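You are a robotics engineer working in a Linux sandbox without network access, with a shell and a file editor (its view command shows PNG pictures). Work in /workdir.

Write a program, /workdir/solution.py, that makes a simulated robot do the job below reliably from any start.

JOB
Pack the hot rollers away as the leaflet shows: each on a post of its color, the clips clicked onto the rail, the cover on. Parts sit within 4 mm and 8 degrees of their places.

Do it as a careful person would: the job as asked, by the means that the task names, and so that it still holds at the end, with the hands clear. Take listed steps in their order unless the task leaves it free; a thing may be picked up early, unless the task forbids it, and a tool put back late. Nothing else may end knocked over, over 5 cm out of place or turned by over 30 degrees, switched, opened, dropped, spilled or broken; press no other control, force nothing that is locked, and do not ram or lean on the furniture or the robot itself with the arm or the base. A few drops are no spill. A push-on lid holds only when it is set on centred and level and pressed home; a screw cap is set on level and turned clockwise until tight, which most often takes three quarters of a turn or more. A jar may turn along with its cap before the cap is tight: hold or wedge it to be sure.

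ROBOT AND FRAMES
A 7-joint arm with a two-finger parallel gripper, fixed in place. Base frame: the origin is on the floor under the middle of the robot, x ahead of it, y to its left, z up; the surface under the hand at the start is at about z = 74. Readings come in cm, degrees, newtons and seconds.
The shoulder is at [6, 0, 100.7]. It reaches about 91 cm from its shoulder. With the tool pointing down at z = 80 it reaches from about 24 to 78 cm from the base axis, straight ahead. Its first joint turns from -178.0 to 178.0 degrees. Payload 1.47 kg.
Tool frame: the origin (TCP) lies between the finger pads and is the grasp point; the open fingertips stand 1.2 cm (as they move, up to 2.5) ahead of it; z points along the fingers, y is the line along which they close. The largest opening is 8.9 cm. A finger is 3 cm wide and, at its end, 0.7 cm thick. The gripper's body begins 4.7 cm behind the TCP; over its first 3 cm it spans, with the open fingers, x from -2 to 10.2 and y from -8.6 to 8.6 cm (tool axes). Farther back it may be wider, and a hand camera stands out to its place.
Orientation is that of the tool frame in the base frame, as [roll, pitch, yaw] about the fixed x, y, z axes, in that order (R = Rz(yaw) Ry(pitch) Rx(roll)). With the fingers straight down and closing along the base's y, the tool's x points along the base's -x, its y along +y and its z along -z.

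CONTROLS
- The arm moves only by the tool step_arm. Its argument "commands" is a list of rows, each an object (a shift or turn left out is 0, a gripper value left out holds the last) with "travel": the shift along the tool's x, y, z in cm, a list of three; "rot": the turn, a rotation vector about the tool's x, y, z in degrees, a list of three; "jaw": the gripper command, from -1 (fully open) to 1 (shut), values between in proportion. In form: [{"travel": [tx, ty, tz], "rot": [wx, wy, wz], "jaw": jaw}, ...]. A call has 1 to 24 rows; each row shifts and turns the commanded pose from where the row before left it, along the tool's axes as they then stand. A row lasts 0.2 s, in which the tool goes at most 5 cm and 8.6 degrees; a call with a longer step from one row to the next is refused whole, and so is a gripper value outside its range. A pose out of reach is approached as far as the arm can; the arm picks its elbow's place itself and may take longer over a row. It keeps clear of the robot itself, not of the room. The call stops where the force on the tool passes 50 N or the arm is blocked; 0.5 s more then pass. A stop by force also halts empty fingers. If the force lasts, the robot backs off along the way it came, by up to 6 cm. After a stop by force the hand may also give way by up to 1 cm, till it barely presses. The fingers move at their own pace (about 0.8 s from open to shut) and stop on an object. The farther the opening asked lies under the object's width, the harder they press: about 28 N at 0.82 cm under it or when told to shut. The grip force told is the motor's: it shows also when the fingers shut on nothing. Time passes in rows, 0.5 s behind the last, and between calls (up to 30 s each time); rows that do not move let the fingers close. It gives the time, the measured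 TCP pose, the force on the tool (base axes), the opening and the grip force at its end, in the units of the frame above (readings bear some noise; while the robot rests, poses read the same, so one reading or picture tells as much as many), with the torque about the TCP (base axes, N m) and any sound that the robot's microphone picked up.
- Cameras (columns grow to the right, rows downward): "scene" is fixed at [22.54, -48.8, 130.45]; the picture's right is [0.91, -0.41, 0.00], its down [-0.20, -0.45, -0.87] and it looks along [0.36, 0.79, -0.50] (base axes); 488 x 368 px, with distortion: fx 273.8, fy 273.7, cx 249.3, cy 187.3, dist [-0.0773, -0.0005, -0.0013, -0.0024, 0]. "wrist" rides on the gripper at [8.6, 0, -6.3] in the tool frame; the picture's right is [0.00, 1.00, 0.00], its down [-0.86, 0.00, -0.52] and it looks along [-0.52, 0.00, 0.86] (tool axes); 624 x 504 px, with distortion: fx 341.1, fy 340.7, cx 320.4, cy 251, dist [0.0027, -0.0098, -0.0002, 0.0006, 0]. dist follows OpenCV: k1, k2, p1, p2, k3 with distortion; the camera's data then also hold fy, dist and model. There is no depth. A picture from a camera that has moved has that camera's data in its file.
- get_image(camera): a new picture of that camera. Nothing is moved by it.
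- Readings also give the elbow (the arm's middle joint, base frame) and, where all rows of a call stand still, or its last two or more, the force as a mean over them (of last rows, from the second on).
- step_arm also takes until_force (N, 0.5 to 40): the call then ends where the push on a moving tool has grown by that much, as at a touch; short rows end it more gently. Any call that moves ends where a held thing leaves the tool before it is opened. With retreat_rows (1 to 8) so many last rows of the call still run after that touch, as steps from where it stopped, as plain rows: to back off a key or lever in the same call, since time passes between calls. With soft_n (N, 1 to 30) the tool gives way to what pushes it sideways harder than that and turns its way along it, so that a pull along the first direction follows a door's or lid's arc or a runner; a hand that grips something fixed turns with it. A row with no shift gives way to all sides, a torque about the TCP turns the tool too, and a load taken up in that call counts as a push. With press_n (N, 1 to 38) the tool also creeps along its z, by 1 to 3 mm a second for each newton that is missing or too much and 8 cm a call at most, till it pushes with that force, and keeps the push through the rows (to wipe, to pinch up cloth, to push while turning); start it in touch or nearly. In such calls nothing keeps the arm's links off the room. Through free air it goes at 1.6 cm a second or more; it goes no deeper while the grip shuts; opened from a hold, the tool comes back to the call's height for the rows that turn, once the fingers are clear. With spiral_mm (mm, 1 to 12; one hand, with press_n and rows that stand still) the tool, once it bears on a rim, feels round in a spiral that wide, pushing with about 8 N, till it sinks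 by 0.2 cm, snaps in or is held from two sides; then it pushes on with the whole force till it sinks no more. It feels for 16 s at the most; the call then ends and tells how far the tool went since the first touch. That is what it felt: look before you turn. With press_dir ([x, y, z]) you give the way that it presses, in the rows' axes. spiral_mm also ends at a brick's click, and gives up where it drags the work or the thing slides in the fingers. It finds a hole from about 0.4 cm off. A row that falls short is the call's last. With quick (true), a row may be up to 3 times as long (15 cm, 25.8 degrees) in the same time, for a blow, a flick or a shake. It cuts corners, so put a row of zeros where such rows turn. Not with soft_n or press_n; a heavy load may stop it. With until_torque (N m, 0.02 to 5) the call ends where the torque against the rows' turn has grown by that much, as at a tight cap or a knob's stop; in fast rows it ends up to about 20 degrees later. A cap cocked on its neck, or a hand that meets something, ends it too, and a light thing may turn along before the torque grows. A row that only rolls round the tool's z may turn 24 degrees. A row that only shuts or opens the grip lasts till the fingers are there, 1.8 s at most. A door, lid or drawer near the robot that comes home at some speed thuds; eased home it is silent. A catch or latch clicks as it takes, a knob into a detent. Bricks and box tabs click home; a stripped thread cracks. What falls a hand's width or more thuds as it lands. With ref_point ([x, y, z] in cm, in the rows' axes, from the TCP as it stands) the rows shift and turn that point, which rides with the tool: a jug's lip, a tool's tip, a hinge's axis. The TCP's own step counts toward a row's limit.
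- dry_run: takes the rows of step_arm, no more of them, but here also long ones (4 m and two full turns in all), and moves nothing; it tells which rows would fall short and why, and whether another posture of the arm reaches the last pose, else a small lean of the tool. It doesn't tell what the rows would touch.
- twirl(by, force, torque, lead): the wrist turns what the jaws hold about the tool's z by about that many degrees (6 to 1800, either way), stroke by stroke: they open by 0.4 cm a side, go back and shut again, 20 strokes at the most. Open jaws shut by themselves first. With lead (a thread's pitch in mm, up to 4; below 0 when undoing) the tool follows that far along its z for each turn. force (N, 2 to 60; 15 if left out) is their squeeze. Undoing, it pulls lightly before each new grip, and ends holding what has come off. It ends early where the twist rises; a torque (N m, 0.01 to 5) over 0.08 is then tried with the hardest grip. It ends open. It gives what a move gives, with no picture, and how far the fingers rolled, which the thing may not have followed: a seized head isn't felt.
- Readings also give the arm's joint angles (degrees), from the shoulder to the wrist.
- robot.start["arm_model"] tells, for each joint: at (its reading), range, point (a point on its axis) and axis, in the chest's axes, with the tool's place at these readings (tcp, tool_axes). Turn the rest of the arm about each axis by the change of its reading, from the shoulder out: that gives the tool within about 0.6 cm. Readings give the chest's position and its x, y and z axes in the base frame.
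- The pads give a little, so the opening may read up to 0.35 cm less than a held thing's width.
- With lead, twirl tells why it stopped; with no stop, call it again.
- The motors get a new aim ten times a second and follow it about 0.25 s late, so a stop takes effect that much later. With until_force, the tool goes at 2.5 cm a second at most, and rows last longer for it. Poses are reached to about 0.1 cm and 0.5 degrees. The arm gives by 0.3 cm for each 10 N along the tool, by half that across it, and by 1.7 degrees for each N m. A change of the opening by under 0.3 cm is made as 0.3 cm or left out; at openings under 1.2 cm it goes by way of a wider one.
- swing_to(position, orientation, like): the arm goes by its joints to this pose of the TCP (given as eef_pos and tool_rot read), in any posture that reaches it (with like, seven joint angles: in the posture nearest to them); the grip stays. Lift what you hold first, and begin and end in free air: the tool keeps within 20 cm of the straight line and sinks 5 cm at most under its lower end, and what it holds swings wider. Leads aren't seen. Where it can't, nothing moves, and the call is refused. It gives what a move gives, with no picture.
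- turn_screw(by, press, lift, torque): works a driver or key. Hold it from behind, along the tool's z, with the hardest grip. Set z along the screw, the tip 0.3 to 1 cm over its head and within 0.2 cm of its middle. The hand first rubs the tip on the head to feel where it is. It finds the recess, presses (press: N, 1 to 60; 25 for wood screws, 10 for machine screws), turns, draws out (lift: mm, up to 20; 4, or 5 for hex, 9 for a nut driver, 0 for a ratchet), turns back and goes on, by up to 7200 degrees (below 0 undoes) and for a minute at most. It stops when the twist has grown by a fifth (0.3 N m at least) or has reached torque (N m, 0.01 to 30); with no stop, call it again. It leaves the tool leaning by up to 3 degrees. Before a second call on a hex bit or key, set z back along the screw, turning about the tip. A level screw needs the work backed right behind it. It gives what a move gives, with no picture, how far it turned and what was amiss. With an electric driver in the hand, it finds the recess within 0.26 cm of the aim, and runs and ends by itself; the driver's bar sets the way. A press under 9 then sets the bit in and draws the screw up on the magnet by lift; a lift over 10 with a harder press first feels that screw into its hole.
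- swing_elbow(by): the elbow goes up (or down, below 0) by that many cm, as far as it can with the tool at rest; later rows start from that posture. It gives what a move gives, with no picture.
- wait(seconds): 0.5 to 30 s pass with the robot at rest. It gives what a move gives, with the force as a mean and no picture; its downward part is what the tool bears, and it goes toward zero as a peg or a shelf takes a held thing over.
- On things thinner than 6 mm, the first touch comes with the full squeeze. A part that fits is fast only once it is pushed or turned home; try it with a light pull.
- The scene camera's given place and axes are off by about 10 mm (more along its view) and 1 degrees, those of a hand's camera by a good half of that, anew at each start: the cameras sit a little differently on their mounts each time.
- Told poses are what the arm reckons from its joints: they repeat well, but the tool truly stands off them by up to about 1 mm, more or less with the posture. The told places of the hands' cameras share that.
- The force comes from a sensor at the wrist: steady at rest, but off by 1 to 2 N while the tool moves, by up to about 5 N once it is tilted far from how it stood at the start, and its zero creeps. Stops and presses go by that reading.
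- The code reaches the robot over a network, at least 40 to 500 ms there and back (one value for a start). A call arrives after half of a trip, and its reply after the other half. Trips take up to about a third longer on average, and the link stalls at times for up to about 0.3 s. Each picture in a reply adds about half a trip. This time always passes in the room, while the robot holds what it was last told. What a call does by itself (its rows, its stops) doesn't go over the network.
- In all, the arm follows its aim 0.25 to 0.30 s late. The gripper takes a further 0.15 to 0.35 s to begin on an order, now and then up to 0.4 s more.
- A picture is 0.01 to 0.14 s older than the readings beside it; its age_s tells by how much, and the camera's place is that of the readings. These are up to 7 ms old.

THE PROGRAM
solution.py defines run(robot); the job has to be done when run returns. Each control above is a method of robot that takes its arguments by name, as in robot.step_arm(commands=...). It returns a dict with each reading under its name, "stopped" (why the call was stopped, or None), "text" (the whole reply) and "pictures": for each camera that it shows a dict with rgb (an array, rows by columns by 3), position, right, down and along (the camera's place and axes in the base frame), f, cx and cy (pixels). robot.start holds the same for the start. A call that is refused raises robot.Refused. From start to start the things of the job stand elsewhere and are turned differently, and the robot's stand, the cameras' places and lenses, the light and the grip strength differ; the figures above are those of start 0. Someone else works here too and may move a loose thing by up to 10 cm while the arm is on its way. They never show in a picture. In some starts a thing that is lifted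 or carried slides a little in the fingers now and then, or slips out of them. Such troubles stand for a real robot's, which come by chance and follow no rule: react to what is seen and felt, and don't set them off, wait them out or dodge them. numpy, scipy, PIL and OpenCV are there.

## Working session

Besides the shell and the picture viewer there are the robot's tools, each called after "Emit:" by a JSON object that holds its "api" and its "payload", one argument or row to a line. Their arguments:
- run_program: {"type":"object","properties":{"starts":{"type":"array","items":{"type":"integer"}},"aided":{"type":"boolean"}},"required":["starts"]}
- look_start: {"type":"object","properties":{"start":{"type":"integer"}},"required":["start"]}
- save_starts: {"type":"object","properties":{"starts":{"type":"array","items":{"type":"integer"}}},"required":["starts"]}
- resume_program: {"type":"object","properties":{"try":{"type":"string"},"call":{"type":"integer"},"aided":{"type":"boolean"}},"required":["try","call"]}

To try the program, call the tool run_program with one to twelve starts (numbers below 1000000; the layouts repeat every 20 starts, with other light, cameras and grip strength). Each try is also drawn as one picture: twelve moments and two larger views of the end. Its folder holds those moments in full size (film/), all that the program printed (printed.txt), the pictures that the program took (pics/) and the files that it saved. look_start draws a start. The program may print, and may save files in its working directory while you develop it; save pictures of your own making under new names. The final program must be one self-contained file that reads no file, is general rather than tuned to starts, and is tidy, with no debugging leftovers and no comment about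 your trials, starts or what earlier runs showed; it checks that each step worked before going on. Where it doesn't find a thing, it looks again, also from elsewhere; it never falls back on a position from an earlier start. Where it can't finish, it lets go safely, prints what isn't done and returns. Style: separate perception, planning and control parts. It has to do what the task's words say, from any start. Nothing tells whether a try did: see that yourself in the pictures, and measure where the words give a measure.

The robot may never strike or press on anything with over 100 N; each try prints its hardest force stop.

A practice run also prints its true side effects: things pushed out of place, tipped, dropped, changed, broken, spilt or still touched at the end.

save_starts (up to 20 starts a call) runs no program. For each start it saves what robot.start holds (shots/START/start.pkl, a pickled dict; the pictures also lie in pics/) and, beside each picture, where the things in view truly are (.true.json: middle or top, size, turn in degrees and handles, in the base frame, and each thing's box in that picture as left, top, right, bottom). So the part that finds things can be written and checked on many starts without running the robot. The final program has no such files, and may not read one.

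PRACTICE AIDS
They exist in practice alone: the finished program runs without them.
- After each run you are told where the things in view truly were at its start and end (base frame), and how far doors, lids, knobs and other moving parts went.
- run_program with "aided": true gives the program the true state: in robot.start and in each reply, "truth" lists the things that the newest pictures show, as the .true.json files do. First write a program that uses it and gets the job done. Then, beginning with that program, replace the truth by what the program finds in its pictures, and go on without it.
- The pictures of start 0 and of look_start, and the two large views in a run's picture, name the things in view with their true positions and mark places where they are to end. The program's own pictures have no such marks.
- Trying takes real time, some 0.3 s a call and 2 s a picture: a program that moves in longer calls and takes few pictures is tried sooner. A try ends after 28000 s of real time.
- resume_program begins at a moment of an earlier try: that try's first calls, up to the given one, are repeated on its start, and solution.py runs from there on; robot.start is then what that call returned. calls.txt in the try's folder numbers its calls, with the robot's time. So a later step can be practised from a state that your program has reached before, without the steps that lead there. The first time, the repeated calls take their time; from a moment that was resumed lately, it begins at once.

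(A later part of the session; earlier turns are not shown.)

View /workdir/v/scene1.png

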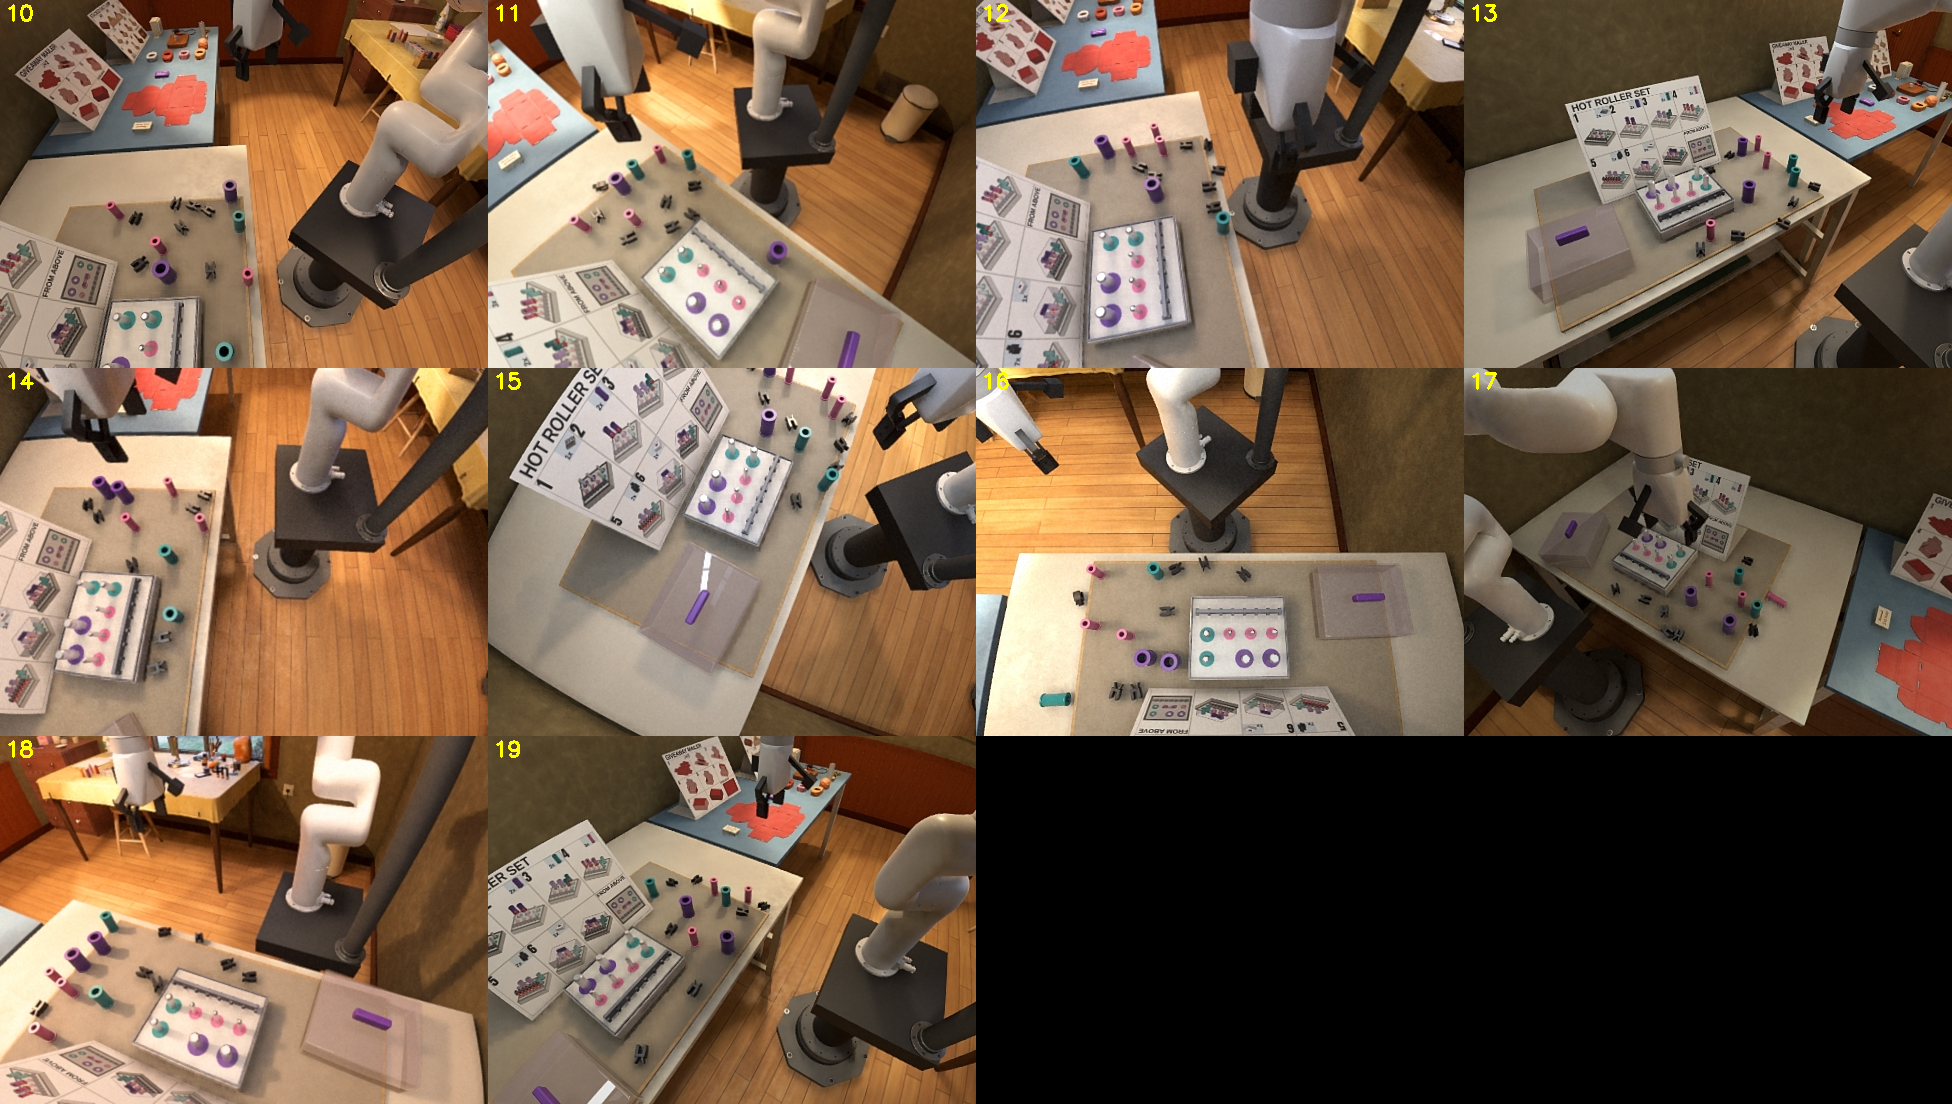

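View /workdir/v/wrist1.png

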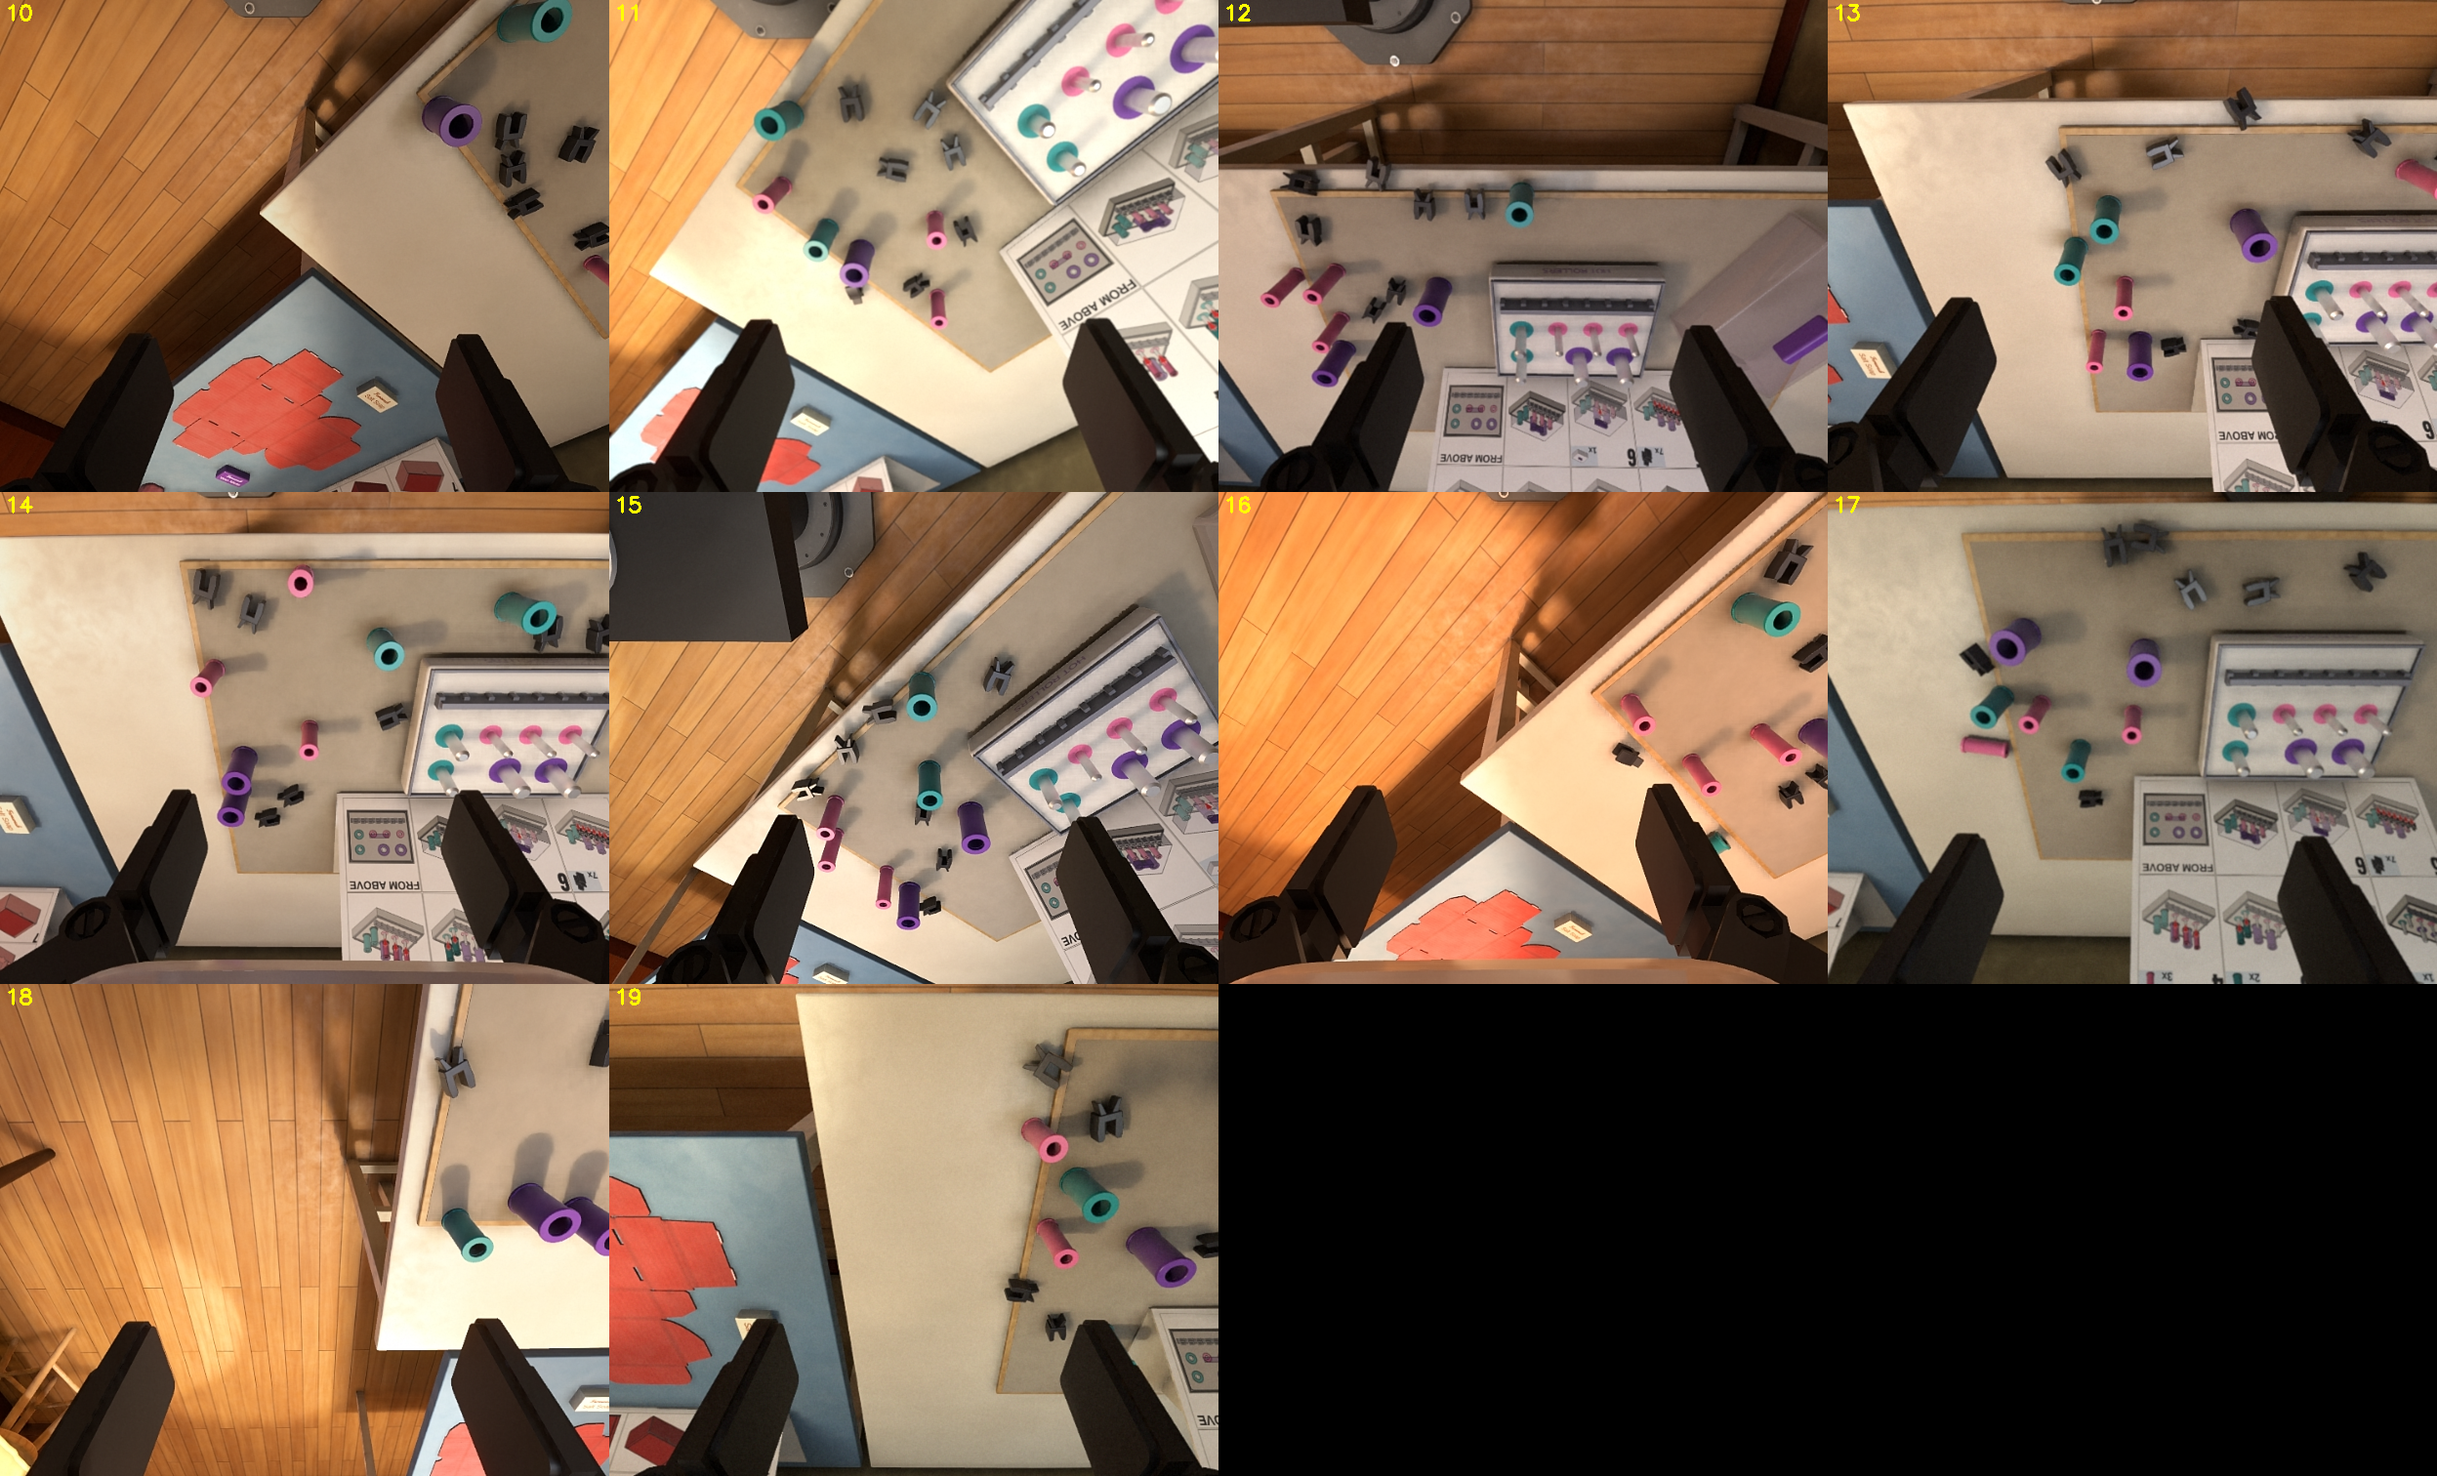

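```bash
cd /workdir; mkdir -p dev; cat > dev/xlib.py <<'E'
import numpy as np, pickle, time, os, json
from scipy.spatial.transform import Rotation as Rot
def R_of(r): return Rot.from_euler('xyz', r['tool_rot'], degrees=True).as_matrix()
def unit(v): v=np.asarray(v,float); return v/np.linalg.norm(v)
def frame(z,x):
    z=unit(z); x=np.asarray(x,float); x=unit(x-z*(x@z)); return np.column_stack([x,np.cross(z,x),z])
class X:
    def __init__(s,robot):
        s.r=robot; s.last=robot.start; s.log=[]
        s.p=np.array(s.last['eef_pos']); s.R=R_of(s.last)
        c=robot.start['pictures']['wrist']
        s.cp=s.R.T@(c['position']-s.p); s.cR=s.R.T@np.column_stack([c['right'],c['down'],c['along']])
    def note(s,r,tag=''):
        s.last=r; s.p=np.array(r['eef_pos']); s.R=R_of(r)
        print(tag,r['clock'],r['eef_pos'],r['tool_rot'],'F',r['force'],'T',r['wrist_torque'],'w',r['width'],r['grip_force'],r['stopped'],list(r.get('pictures',{})),r['joint angles'],{k:v for k,v in r.items() if k not in ('clock','eef_pos','tool_rot','force','wrist_torque','width','grip_force','stopped','pictures','joint angles','text','truth','elbow','chest position','chest axes')})
        return r
    def rows(s,p,R,step=4.,ang=8.):
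        rv=Rot.from_matrix(s.R.T@R).as_rotvec()
        n=int(max(1,np.ceil(np.linalg.norm(p-s.p)/step),np.ceil(np.degrees(np.linalg.norm(rv))/ang)))
        out=[];Rc=s.R
        for i in range(n):
            out.append(dict(travel=list(map(float,Rc.T@(p-s.p)/n)),rot=list(map(float,np.degrees(rv)/n))))
            Rc=Rc@Rot.from_rotvec(rv/n).as_matrix()
        return out
    def go(s,p,R=None,step=4.,ang=8.,**k):
        p=np.asarray(p,float); R=s.R if R is None else R
        while True:
            rows=s.rows(p,R,step,ang)
            r=s.note(s.r.step_arm(commands=rows[:24],**k),'go')
            if len(rows)<=24 or r['stopped']: return r
    def jaw(s,w):
        return s.note(s.r.step_arm(commands=[dict(jaw=float(np.clip(1-2*w/8.9,-1,1)))]),'jaw')
    def pic(s,cam='wrist',tag=''):
        r=s.r.get_image(camera=cam); s.log.append((tag,r)); pickle.dump(s.log,open('log.pkl','wb')); return r
    def view(s,target,dist,d,up):
        # camera at target-dist*d looking along d ; picture 'up' is toward up
        d=unit(d); dn=-np.asarray(up,float); dn=unit(dn-d*(dn@d)); C=np.column_stack([np.cross(dn,d),dn,d])
        R=C@s.cR.T; p=np.asarray(target)-dist*d-R@s.cp
        return p,R
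E
cat > dev/e1.py <<'E'
def run(robot):
    x=X(robot)
    print(os.getcwd(), os.listdir('.'))
    H=np.array([44,-19,79.])
    def v(t,dist,d,up,tag):
        p,R=x.view(t,dist,d,up); print(tag,p); x.go(p,R); return x.pic(tag=tag)
    r=v(H,30,[0.3,0,-1],[-1,0,0],'heater'); print(r['text']); print(r.keys()); print(x.last['text'])
    v(H,24,[0.1,0,-1],[-1,0,0],'heater2')
    v([66,-19,88],30,[1,0,-0.6],[0,0,1][::1] if False else [0,0,-1],'leaf')
E
cat dev/xlib.py dev/e1.py > solution.py; python3 - <<'E'
import pickle,numpy as np,sys
sys.path.insert(0,'dev')
from xlib import *
for s in range(20):
    st=pickle.load(open(f'shots/{s}/start.pkl','rb'))
    class Rb: start=st
    x=X(Rb); c=st['pictures']['wrist']
    print(s,x.cp.round(2),x.cR[:,2].round(3),x.cR[:,0].round(3),c['f'],c['cx'],c['cy'],c['dist'],st['arm_model']['point'][0], st['pictures']['scene']['f'])
E
```

```text
0 [ 8.61 -0.04 -6.26] [-0.517  0.001  0.856] [-0.002  1.    -0.002] 341.1 320.4 251.0 [ 0.0027 -0.0098 -0.0002  0.0006  0.    ] [6.0, 0.0, 0.0] 273.8
1 [ 8.59  0.01 -6.25] [-0.518  0.002  0.856] [ 0.001  1.    -0.002] 341.1 320.4 251.0 [ 0.0027 -0.0098 -0.0002  0.0006  0.    ] [6.0, 0.0, 0.0] 283.1
2 [ 8.71 -0.01 -6.24] [-0.516 -0.     0.857] [-0.001  1.    -0.001] 341.1 320.4 251.0 [ 0.0027 -0.0098 -0.0002  0.0006  0.    ] [6.0, 0.0, 0.0] 237.2
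3 [ 8.6   0.07 -6.24] [-0.518  0.001  0.855] [ 0.     1.    -0.001] 341.1 320.4 251.0 [ 0.0027 -0.0098 -0.0002  0.0006  0.    ] [6.0, 0.0, 0.0] 277.6
4 [ 8.67  0.02 -6.26] [-0.517 -0.     0.856] [0.001 1.    0.001] 341.1 320.4 251.0 [ 0.0027 -0.0098 -0.0002  0.0006  0.    ] [6.0, 0.0, 0.0] 227.5
5 [ 8.66 -0.02 -6.24] [-0.516 -0.002  0.856] [-0.002  1.     0.001] 341.1 320.4 251.0 [ 0.0027 -0.0098 -0.0002  0.0006  0.    ] [6.0, 0.0, 0.0] 232.8
6 [ 8.61 -0.03 -6.24] [-0.518  0.     0.856] [-0.001  1.    -0.001] 341.1 320.4 251.0 [ 0.0027 -0.0098 -0.0002  0.0006  0.    ] [6.0, 0.0, 0.0] 248.2
7 [ 8.65  0.03 -6.27] [-0.518  0.002  0.856] [ 0.001  1.    -0.001] 341.1 320.4 251.0 [ 0.0027 -0.0098 -0.0002  0.0006  0.    ] [6.0, 0.0, 0.0] 230.0
8 [ 8.58 -0.03 -6.24] [-0.517  0.001  0.856] [ 0.001  1.    -0.001] 341.1 320.4 251.0 [ 0.0027 -0.0098 -0.0002  0.0006  0.    ] [6.0, 0.0, 0.0] 243.5
9 [ 8.59  0.03 -6.27] [-0.518 -0.001  0.855] [0.001 1.    0.001] 341.1 320.4 251.0 [ 0.0027 -0.0098 -0.0002  0.0006  0.    ] [6.0, 0.0, 0.0] 243.6
10 [ 8.66  0.03 -6.28] [-0.519  0.001  0.855] [ 0.001  1.    -0.   ] 341.1 320.4 251.0 [ 0.0027 -0.0098 -0.0002  0.0006  0.    ] [6.0, 0.0, 0.0] 227.5
11 [ 8.63 -0.05 -6.26] [-0.517 -0.001  0.856] [-0.001  1.     0.001] 341.1 320.4 251.0 [ 0.0027 -0.0098 -0.0002  0.0006  0.    ] [6.0, 0.0, 0.0] 230.1
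12 [ 8.67  0.04 -6.22] [-0.517  0.     0.856] [-0.  1. -0.] 341.1 320.4 251.0 [ 0.0027 -0.0098 -0.0002  0.0006  0.    ] [6.0, 0.0, 0.0] 256.2
13 [ 8.65 -0.02 -6.26] [-0.517 -0.     0.856] [-0.  1.  0.] 341.1 320.4 251.0 [ 0.0027 -0.0098 -0.0002  0.0006  0.    ] [6.0, 0.0, 0.0] 271.8
14 [ 8.58 -0.08 -6.26] [-0.517  0.     0.856] [0.001 1.    0.   ] 341.1 320.4 251.0 [ 0.0027 -0.0098 -0.0002  0.0006  0.    ] [6.0, 0.0, 0.0] 227.5
15 [ 8.65 -0.05 -6.25] [-0.517  0.003  0.856] [ 0.002  1.    -0.002] 341.1 320.4 251.0 [ 0.0027 -0.0098 -0.0002  0.0006  0.    ] [6.0, 0.0, 0.0] 227.5
16 [ 8.78  0.01 -6.2 ] [-0.517 -0.     0.856] [0.001 1.    0.001] 341.1 320.4 251.0 [ 0.0027 -0.0098 -0.0002  0.0006  0.    ] [6.0, 0.0, 0.0] 276.7
17 [ 8.58 -0.04 -6.25] [-0.518  0.001  0.855] [ 0.001  1.    -0.001] 341.1 320.4 251.0 [ 0.0027 -0.0098 -0.0002  0.0006  0.    ] [6.0, 0.0, 0.0] 258.7
18 [ 8.63  0.04 -6.26] [-0.516  0.     0.856] [0.001 1.    0.   ] 341.1 320.4 251.0 [ 0.0027 -0.0098 -0.0002  0.0006  0.    ] [6.0, 0.0, 0.0] 242.2
19 [ 8.66 -0.04 -6.26] [-0.518 -0.001  0.856] [-0.     1.     0.001] 341.1 320.4 251.0 [ 0.0027 -0.0098 -0.0002  0.0006  0.    ] [6.0, 0.0, 0.0] 236.5
```

Emit:
{"api": "run_program", "payload": {
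  "starts": [2],
  "aided": true
}}

```text
start 2: the program ran to its end; ended at 5 s after 6 calls; force stops 0; side effects: none; picture: runs/002_start2/film.png
truly, at the start (base frame, cm): large purple roller middle [54.0, -56.3, 78.0], turned 165.0 degrees; large purple roller middle [50.6, -48.3, 78.0], turned -96.0 degrees; medium teal roller middle [37.4, -41.9, 78.0], turned -132.0 degrees; medium teal roller middle [45.2, -40.7, 78.0], turned -86.0 degrees; small pink roller middle [25.1, -48.6, 78.0], turned 69.0 degrees; small pink roller middle [30.2, -30.9, 78.0], turned -110.0 degrees; small pink roller middle [57.9, -44.7, 78.0], turned -102.0 degrees; clear cover middle [44.3, 14.9, 79.8], turned 180.0 degrees; claw clip middle [28.7, -15.7, 75.8], turned 32.0 degrees; claw clip middle [26.6, -59.2, 75.3], turned -91.0 degrees; claw clip middle [31.6, -55.4, 75.8], turned -152.0 degrees; claw clip middle [47.1, -56.2, 75.8], turned -45.0 degrees; claw clip middle [32.1, -47.0, 75.8], turned 154.0 degrees; claw clip middle [24.7, -33.9, 75.8], turned 145.0 degrees; claw clip middle [27.3, -22.1, 75.8], turned 94.0 degrees; roller heater middle [44.0, -19.0, 79.1], turned -90.0 degrees
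truly, at the end (base frame, cm): large purple roller middle [54.0, -56.3, 78.0], turned 165.0 degrees; large purple roller middle [50.6, -48.3, 78.0], turned -96.0 degrees; medium teal roller middle [37.4, -41.9, 78.0], turned -132.0 degrees; medium teal roller middle [45.2, -40.7, 78.0], turned -86.0 degrees; small pink roller middle [25.1, -48.6, 78.0], turned 69.0 degrees; small pink roller middle [30.2, -30.9, 78.0], turned -110.0 degrees; small pink roller middle [57.9, -44.7, 78.0], turned -102.0 degrees; clear cover middle [44.3, 14.9, 79.8], turned 180.0 degrees; claw clip middle [28.7, -15.7, 75.8], turned 32.0 degrees; claw clip middle [26.6, -59.2, 75.3], turned -91.0 degrees; claw clip middle [31.6, -55.4, 75.8], turned -152.0 degrees; claw clip middle [47.1, -56.2, 75.8], turned -45.0 degrees; claw clip middle [32.1, -47.0, 75.8], turned 154.0 degrees; claw clip middle [24.7, -33.9, 75.8], turned 145.0 degrees; claw clip middle [27.3, -22.1, 75.8], turned 94.0 degrees; leaflet middle [65.4, -19.0, 88.2], turned -90.0 degrees
/workdir/runs/002_start2 ['.link', 'solution.py', 'printed.txt', 'pics']
heater [ 42.26852967 -18.978476    99.52684601]
go 1.5 [42.24, -18.94, 99.58] [-180.0, -14.4, 180.0] F [0.2, 0.3, -0.5] T [-0.05, 0.02, 0.01] w 8.88 0.2 None [] [-120.0, -35.7, 78.6, 111.7, 24.4, 87.9, 129.5] {"joints allow a turn about the tool's z of": [80.0, -330.0]}
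taken
dict_keys(['stopped', 'text', 'taken', 'truth', 'pictures'])
clock: 1.5
eef_pos: [42.24, -18.94, 99.58]
tool_rot: [-180.0, -14.4, 180.0]
force: [0.2, 0.3, -0.5]
wrist_torque: [-0.05, 0.02, 0.01]
width: 8.88
grip_force: 0.2
joint angles: [-120.0, -35.7, 78.6, 111.7, 24.4, 87.9, 129.5]
elbow: [18.59, 11.49, 125.08]
joints allow a turn about the tool's z of: [80.0, -330.0]
chest position: [0.01, 0.0, 100.69]
chest axes: [[1.0, 0.0, -0.0001], [0.0, 1.0, 0.0], [0.0001, 0.0, 1.0]]
heater2 [ 46.81001418 -18.978476    93.51030575]
go 3.0 [46.89, -19.01, 93.45] [-179.8, -25.6, -179.9] F [0.1, 0.6, -0.3] T [-0.08, 0.01, 0.04] w 8.88 0.0 None [] [-142.2, -44.2, 102.4, 97.7, 25.5, 93.1, 133.1] {"joints allow a turn about the tool's z of": [70.0, -330.0]}
leaf [ 50.89547803 -18.978476   102.00724144]
go 5.2 [50.72, -19.06, 102.09] [179.9, 28.4, 180.0] F [-1.4, -0.5, -0.3] T [0.05, -0.18, 0.02] w 8.88 0.0 None [] [-96.2, -32.2, 58.7, 129.5, 55.9, 55.9, 115.5] {"joints allow a turn about the tool's z of": [70.0, -310.0]}
```

```bash
cd /workdir; ls -R runs/002_start2; cat runs/002_start2/calls.txt; python3 -c "
import pickle
l=pickle.load(open('runs/002_start2/log.pkl','rb'))
print(l[2][1]['truth']); print({k:v for k,v in l[2][1]['pictures']['wrist'].items() if k!='rgb'})
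import cv2
for i,(t,r) in enumerate(l):
    im=r['pictures']['wrist']['rgb'][...,::-1]
    if t=='leaf': im=im[::-1,::-1]
    cv2.imwrite(f'v/a{i}.png',cv2.resize(im,None,fx=2,fy=2,interpolation=cv2.INTER_CUBIC))
"
```

```text
runs/002_start2:
calls.txt
film
film.png
log.pkl
pics
printed.txt
solution.py

runs/002_start2/film:
00_0s.png
01_0s.png
02_0s.png
03_5s.png
04_5s.png
05_5s.png
06_5s.png
07_5s.png
08_5s.png
09_5s.png
10_5s.png
11_5s.png

runs/002_start2/pics:
000_scene.json
000_scene.png
000_wrist.json
000_wrist.png
002_wrist.json
002_wrist.png
004_wrist.json
004_wrist.png
007_wrist.json
007_wrist.png
1 1.5 s step_arm
2 1.7 s get_image
3 3.0 s step_arm
4 3.1 s get_image
5 5.2 s step_arm
6 5.3 s get_image
[{'name': 'large purple roller', 'centre': [54.0, -56.3, 78.0], 'size': [3.7, 3.5, 6.2], 'yaw': 165.0, 'tilt': 0, 'foot_top_z': [74.9, 81.1]}, {'name': 'large purple roller', 'centre': [50.6, -48.3, 78.0], 'size': [3.7, 3.5, 6.2], 'yaw': -96.0, 'tilt': 0, 'foot_top_z': [74.9, 81.1]}, {'name': 'medium teal roller', 'centre': [37.4, -41.9, 78.0], 'size': [3.0, 2.9, 6.2], 'yaw': -132.0, 'tilt': 0, 'foot_top_z': [74.9, 81.1]}, {'name': 'medium teal roller', 'centre': [45.2, -40.7, 78.0], 'size': [3.0, 2.9, 6.2], 'yaw': -86.0, 'tilt': 0, 'foot_top_z': [74.9, 81.1]}, {'name': 'small pink roller', 'centre': [25.1, -48.6, 78.0], 'size': [2.3, 2.2, 6.2], 'yaw': 69.0, 'tilt': 0, 'foot_top_z': [74.9, 81.1]}, {'name': 'small pink roller', 'centre': [30.2, -30.9, 78.0], 'size': [2.3, 2.2, 6.2], 'yaw': -110.0, 'tilt': 0, 'foot_top_z': [74.9, 81.1]}, {'name': 'small pink roller', 'centre': [57.9, -44.7, 78.0], 'size': [2.3, 2.2, 6.2], 'yaw': -102.0, 'tilt': 0, 'foot_top_z': [74.9, 81.1]}, {'name': 'clear cover', 'centre': [44.3, 14.9, 79.8], 'size': [21.6, 17.6, 9.8], 'yaw': 180.0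, 'tilt': 0, 'foot_top_z': [74.9, 84.7]}, {'name': 'claw clip', 'centre': [28.7, -15.7, 75.8], 'size': [1.8, 2.3, 3.6], 'yaw': 32.0, 'tilt': 90, 'foot_top_z': [74.9, 76.7]}, {'name': 'claw clip', 'centre': [26.6, -59.2, 75.3], 'size': [1.8, 2.3, 3.6], 'yaw': -91.0, 'tilt': 92, 'foot_top_z': [73.9, 76.7]}, {'name': 'claw clip', 'centre': [31.6, -55.4, 75.8], 'size': [1.8, 2.3, 3.6], 'yaw': -152.0, 'tilt': 90, 'foot_top_z': [74.9, 76.7]}, {'name': 'claw clip', 'centre': [47.1, -56.2, 75.8], 'size': [1.8, 2.3, 3.6], 'yaw': -45.0, 'tilt': 90, 'foot_top_z': [74.9, 76.7]}, {'name': 'claw clip', 'centre': [32.1, -47.0, 75.8], 'size': [1.8, 2.3, 3.6], 'yaw': 154.0, 'tilt': 90, 'foot_top_z': [74.9, 76.7]}, {'name': 'claw clip', 'centre': [24.7, -33.9, 75.8], 'size': [1.8, 2.3, 3.6], 'yaw': 145.0, 'tilt': 90, 'foot_top_z': [74.9, 76.7]}, {'name': 'claw clip', 'centre': [27.3, -22.1, 75.8], 'size': [1.8, 2.3, 3.6], 'yaw': 94.0, 'tilt': 90, 'foot_top_z': [74.9, 76.7]}, {'name': 'leaflet', 'centre': [65.4, -19.0, 88.2], 'size': [42.0, 19.3, 26.5], 'yaw': -90.0, 'tilt': 0, 'foot_top_z': [74.9, 101.4]}]
{'position': array([ 40.1 , -19.11, 103.45]), 'right': array([-0.0017,  1.    ,  0.0024]), 'down': array([ 0.5073, -0.0012,  0.8617]), 'along': array([ 0.8617,  0.0027, -0.5073]), 'f': 341.1, 'cx': 320.4, 'cy': 251.0, 'fy': 340.7, 'dist': array([ 0.0027, -0.0098, -0.0002,  0.0006,  0.    ]), 'model': 'radial', 'age_s': 0.021}
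```

View /workdir/v/a1.png

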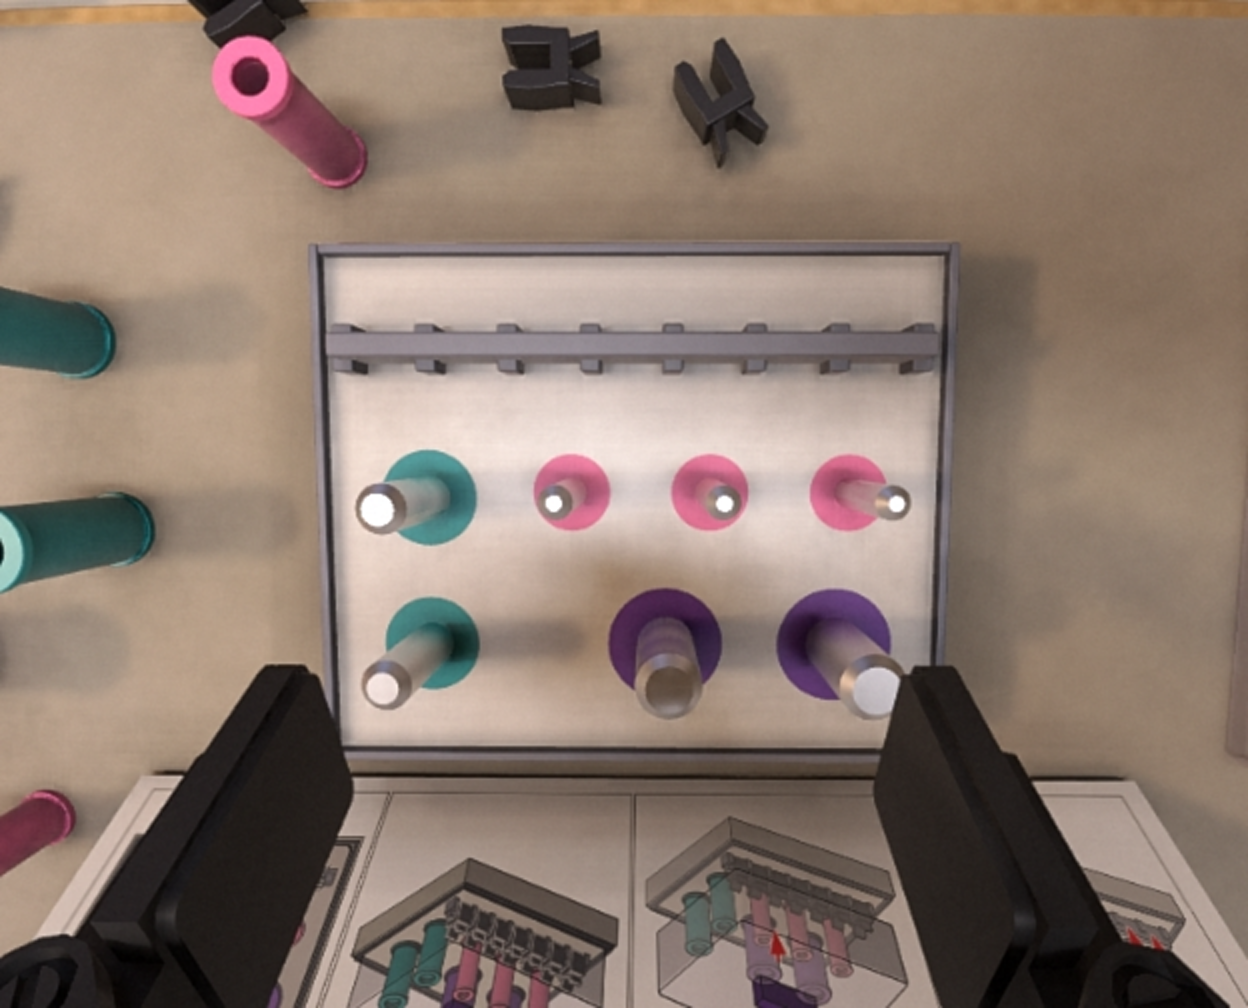

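View /workdir/v/a2.png

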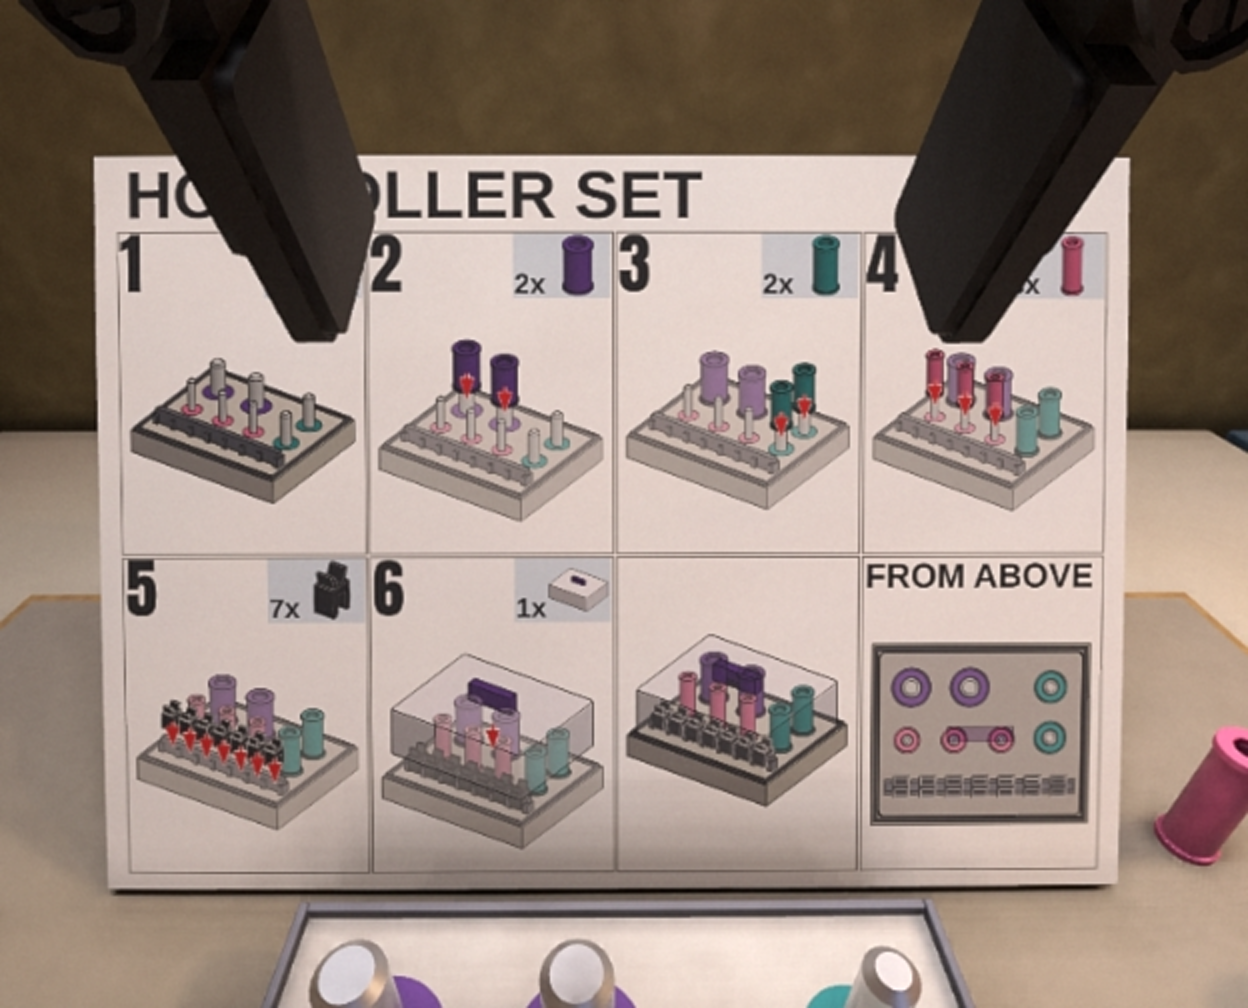

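View /workdir/runs/002_start2/film.png

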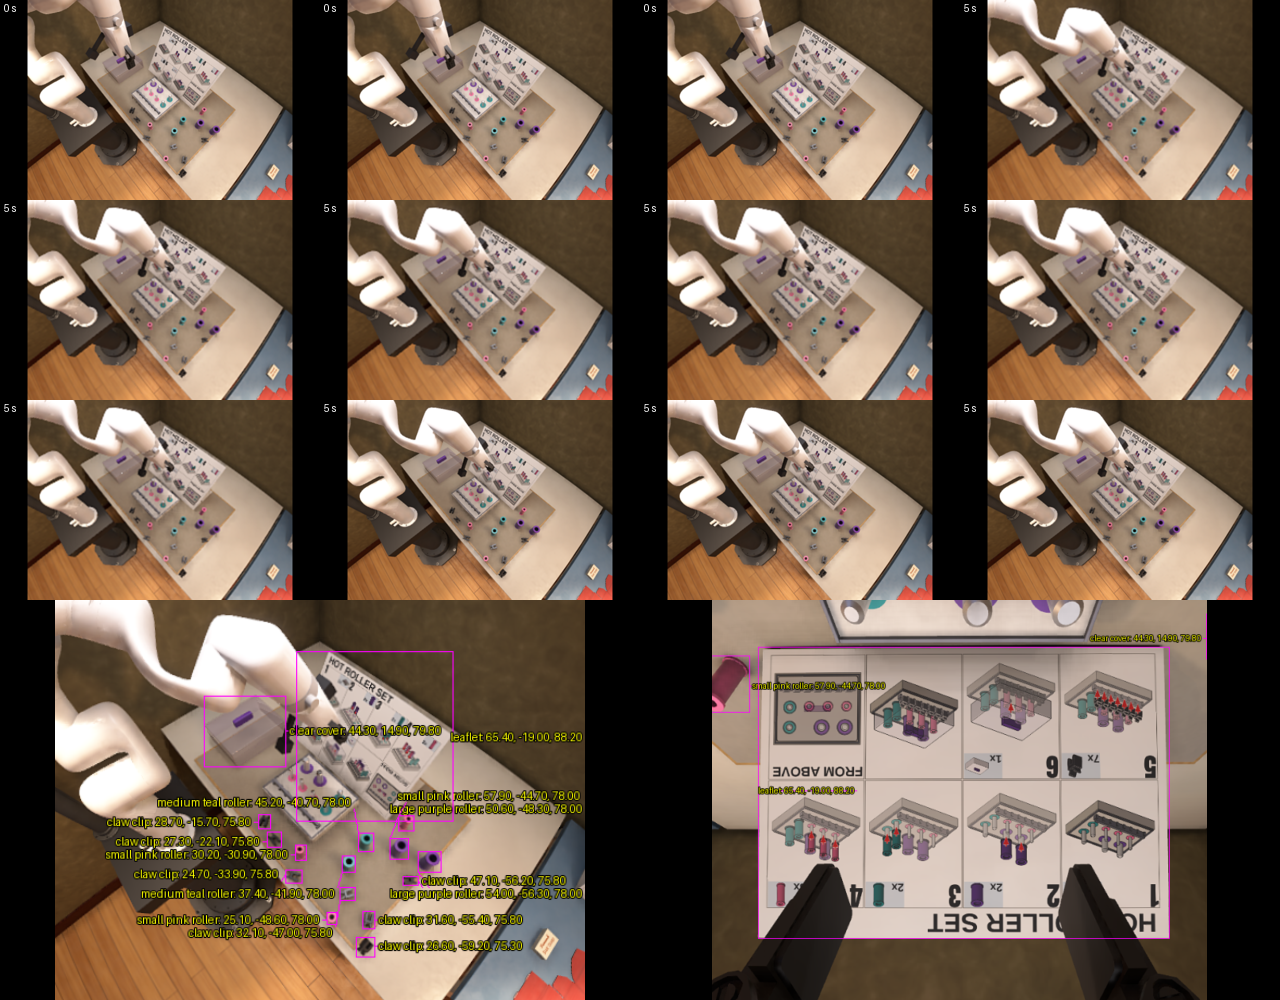

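```bash
cd /workdir; cat > dev/e2.py <<'E'
def run(robot):
    x=X(robot)
    H=np.array([44,-19,79.])
    def v(t,dist,d,up,tag):
        p,R=x.view(t,dist,d,up); print(tag,p)
        if p[2]<x.p[2]: x.go([p[0],p[1],x.p[2]],R)
        else: x.go([x.p[0],x.p[1],p[2]])
        x.go(p,R); robot.wait(seconds=0.5); r=x.pic(tag=tag); x.log[-1][1]['state']=x.note(robot.wait(seconds=0.5)); pickle.dump(x.log,open('log.pkl','wb'))
    v(H,32,[0.3,0,-1],[-1,0,0],'h0')
    v(H,22,[0.2,0,-1],[-1,0,0],'h1')
    v(H,26,[0.9,0,-1],[-1,0,0],'h2')
    v(H,28,[0,0.6,-1],[0,-1,0],'h3')
    v(H,24,[0.0,0.15,-1],[-0.3,-1,0],'h4')
    v(H,28,[0.3,-0.6,-1],[-0.5,1,0],'h5')
    v(H,24,[0.0,-0.15,-1],[-0.3,1,0],'h6')
    v([39,-19,79],17,[0.4,0,-1],[-1,0,0],'h7')
    v([39,-19,79],20,[1.3,0.3,-1],[-1,0,0],'h8')
    v([39,-15,79],17,[0.1,-1,-1],[0,1,0],'h9')
    C=np.array([28,-18.5,76])
    v(C,15,[0.3,0,-1],[-1,0,0],'c0')
    v(C,14,[0.,0.1,-1],[0,-1,0],'c1')
    v(C,14,[0.,-0.7,-1],[0,1,0],'c2')
    v(C,14,[0.7,0,-1],[-1,0,0],'c3')
    x.go(x.p+[0,0,10])
    v([45,-43,79],18,[0.4,0,-1],[-1,0,0],'r0')
    v([45,-43,79],20,[1,-0.3,-1],[-1,0,0],'r1')
    x.go(x.p+[0,0,12])
    v([44.3,14.9,82],28,[0.3,0,-1],[-1,0,0],'k0')
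    v([44.3,14.9,82],28,[1.2,0,-1],[-1,0,0],'k1')
    v([44.3,14.9,83],20,[0,1,-1],[0,-1,0],'k2')
    v([44.3,14.9,83],17,[0.1,0,-1],[-1,0,0],'k3')
    x.go([30,0,105],frame([0,0,-1],[-1,0,0]))
    x.go([44,-19,100])
    for w in (6,4,2.3,0):
        x.jaw(w); x.pic(tag='w%g'%w); x.log[-1][1]['state']=x.last
    x.pic('scene')
E
cat dev/xlib.py dev/e2.py > solution.py
```

```text
(no output)
```

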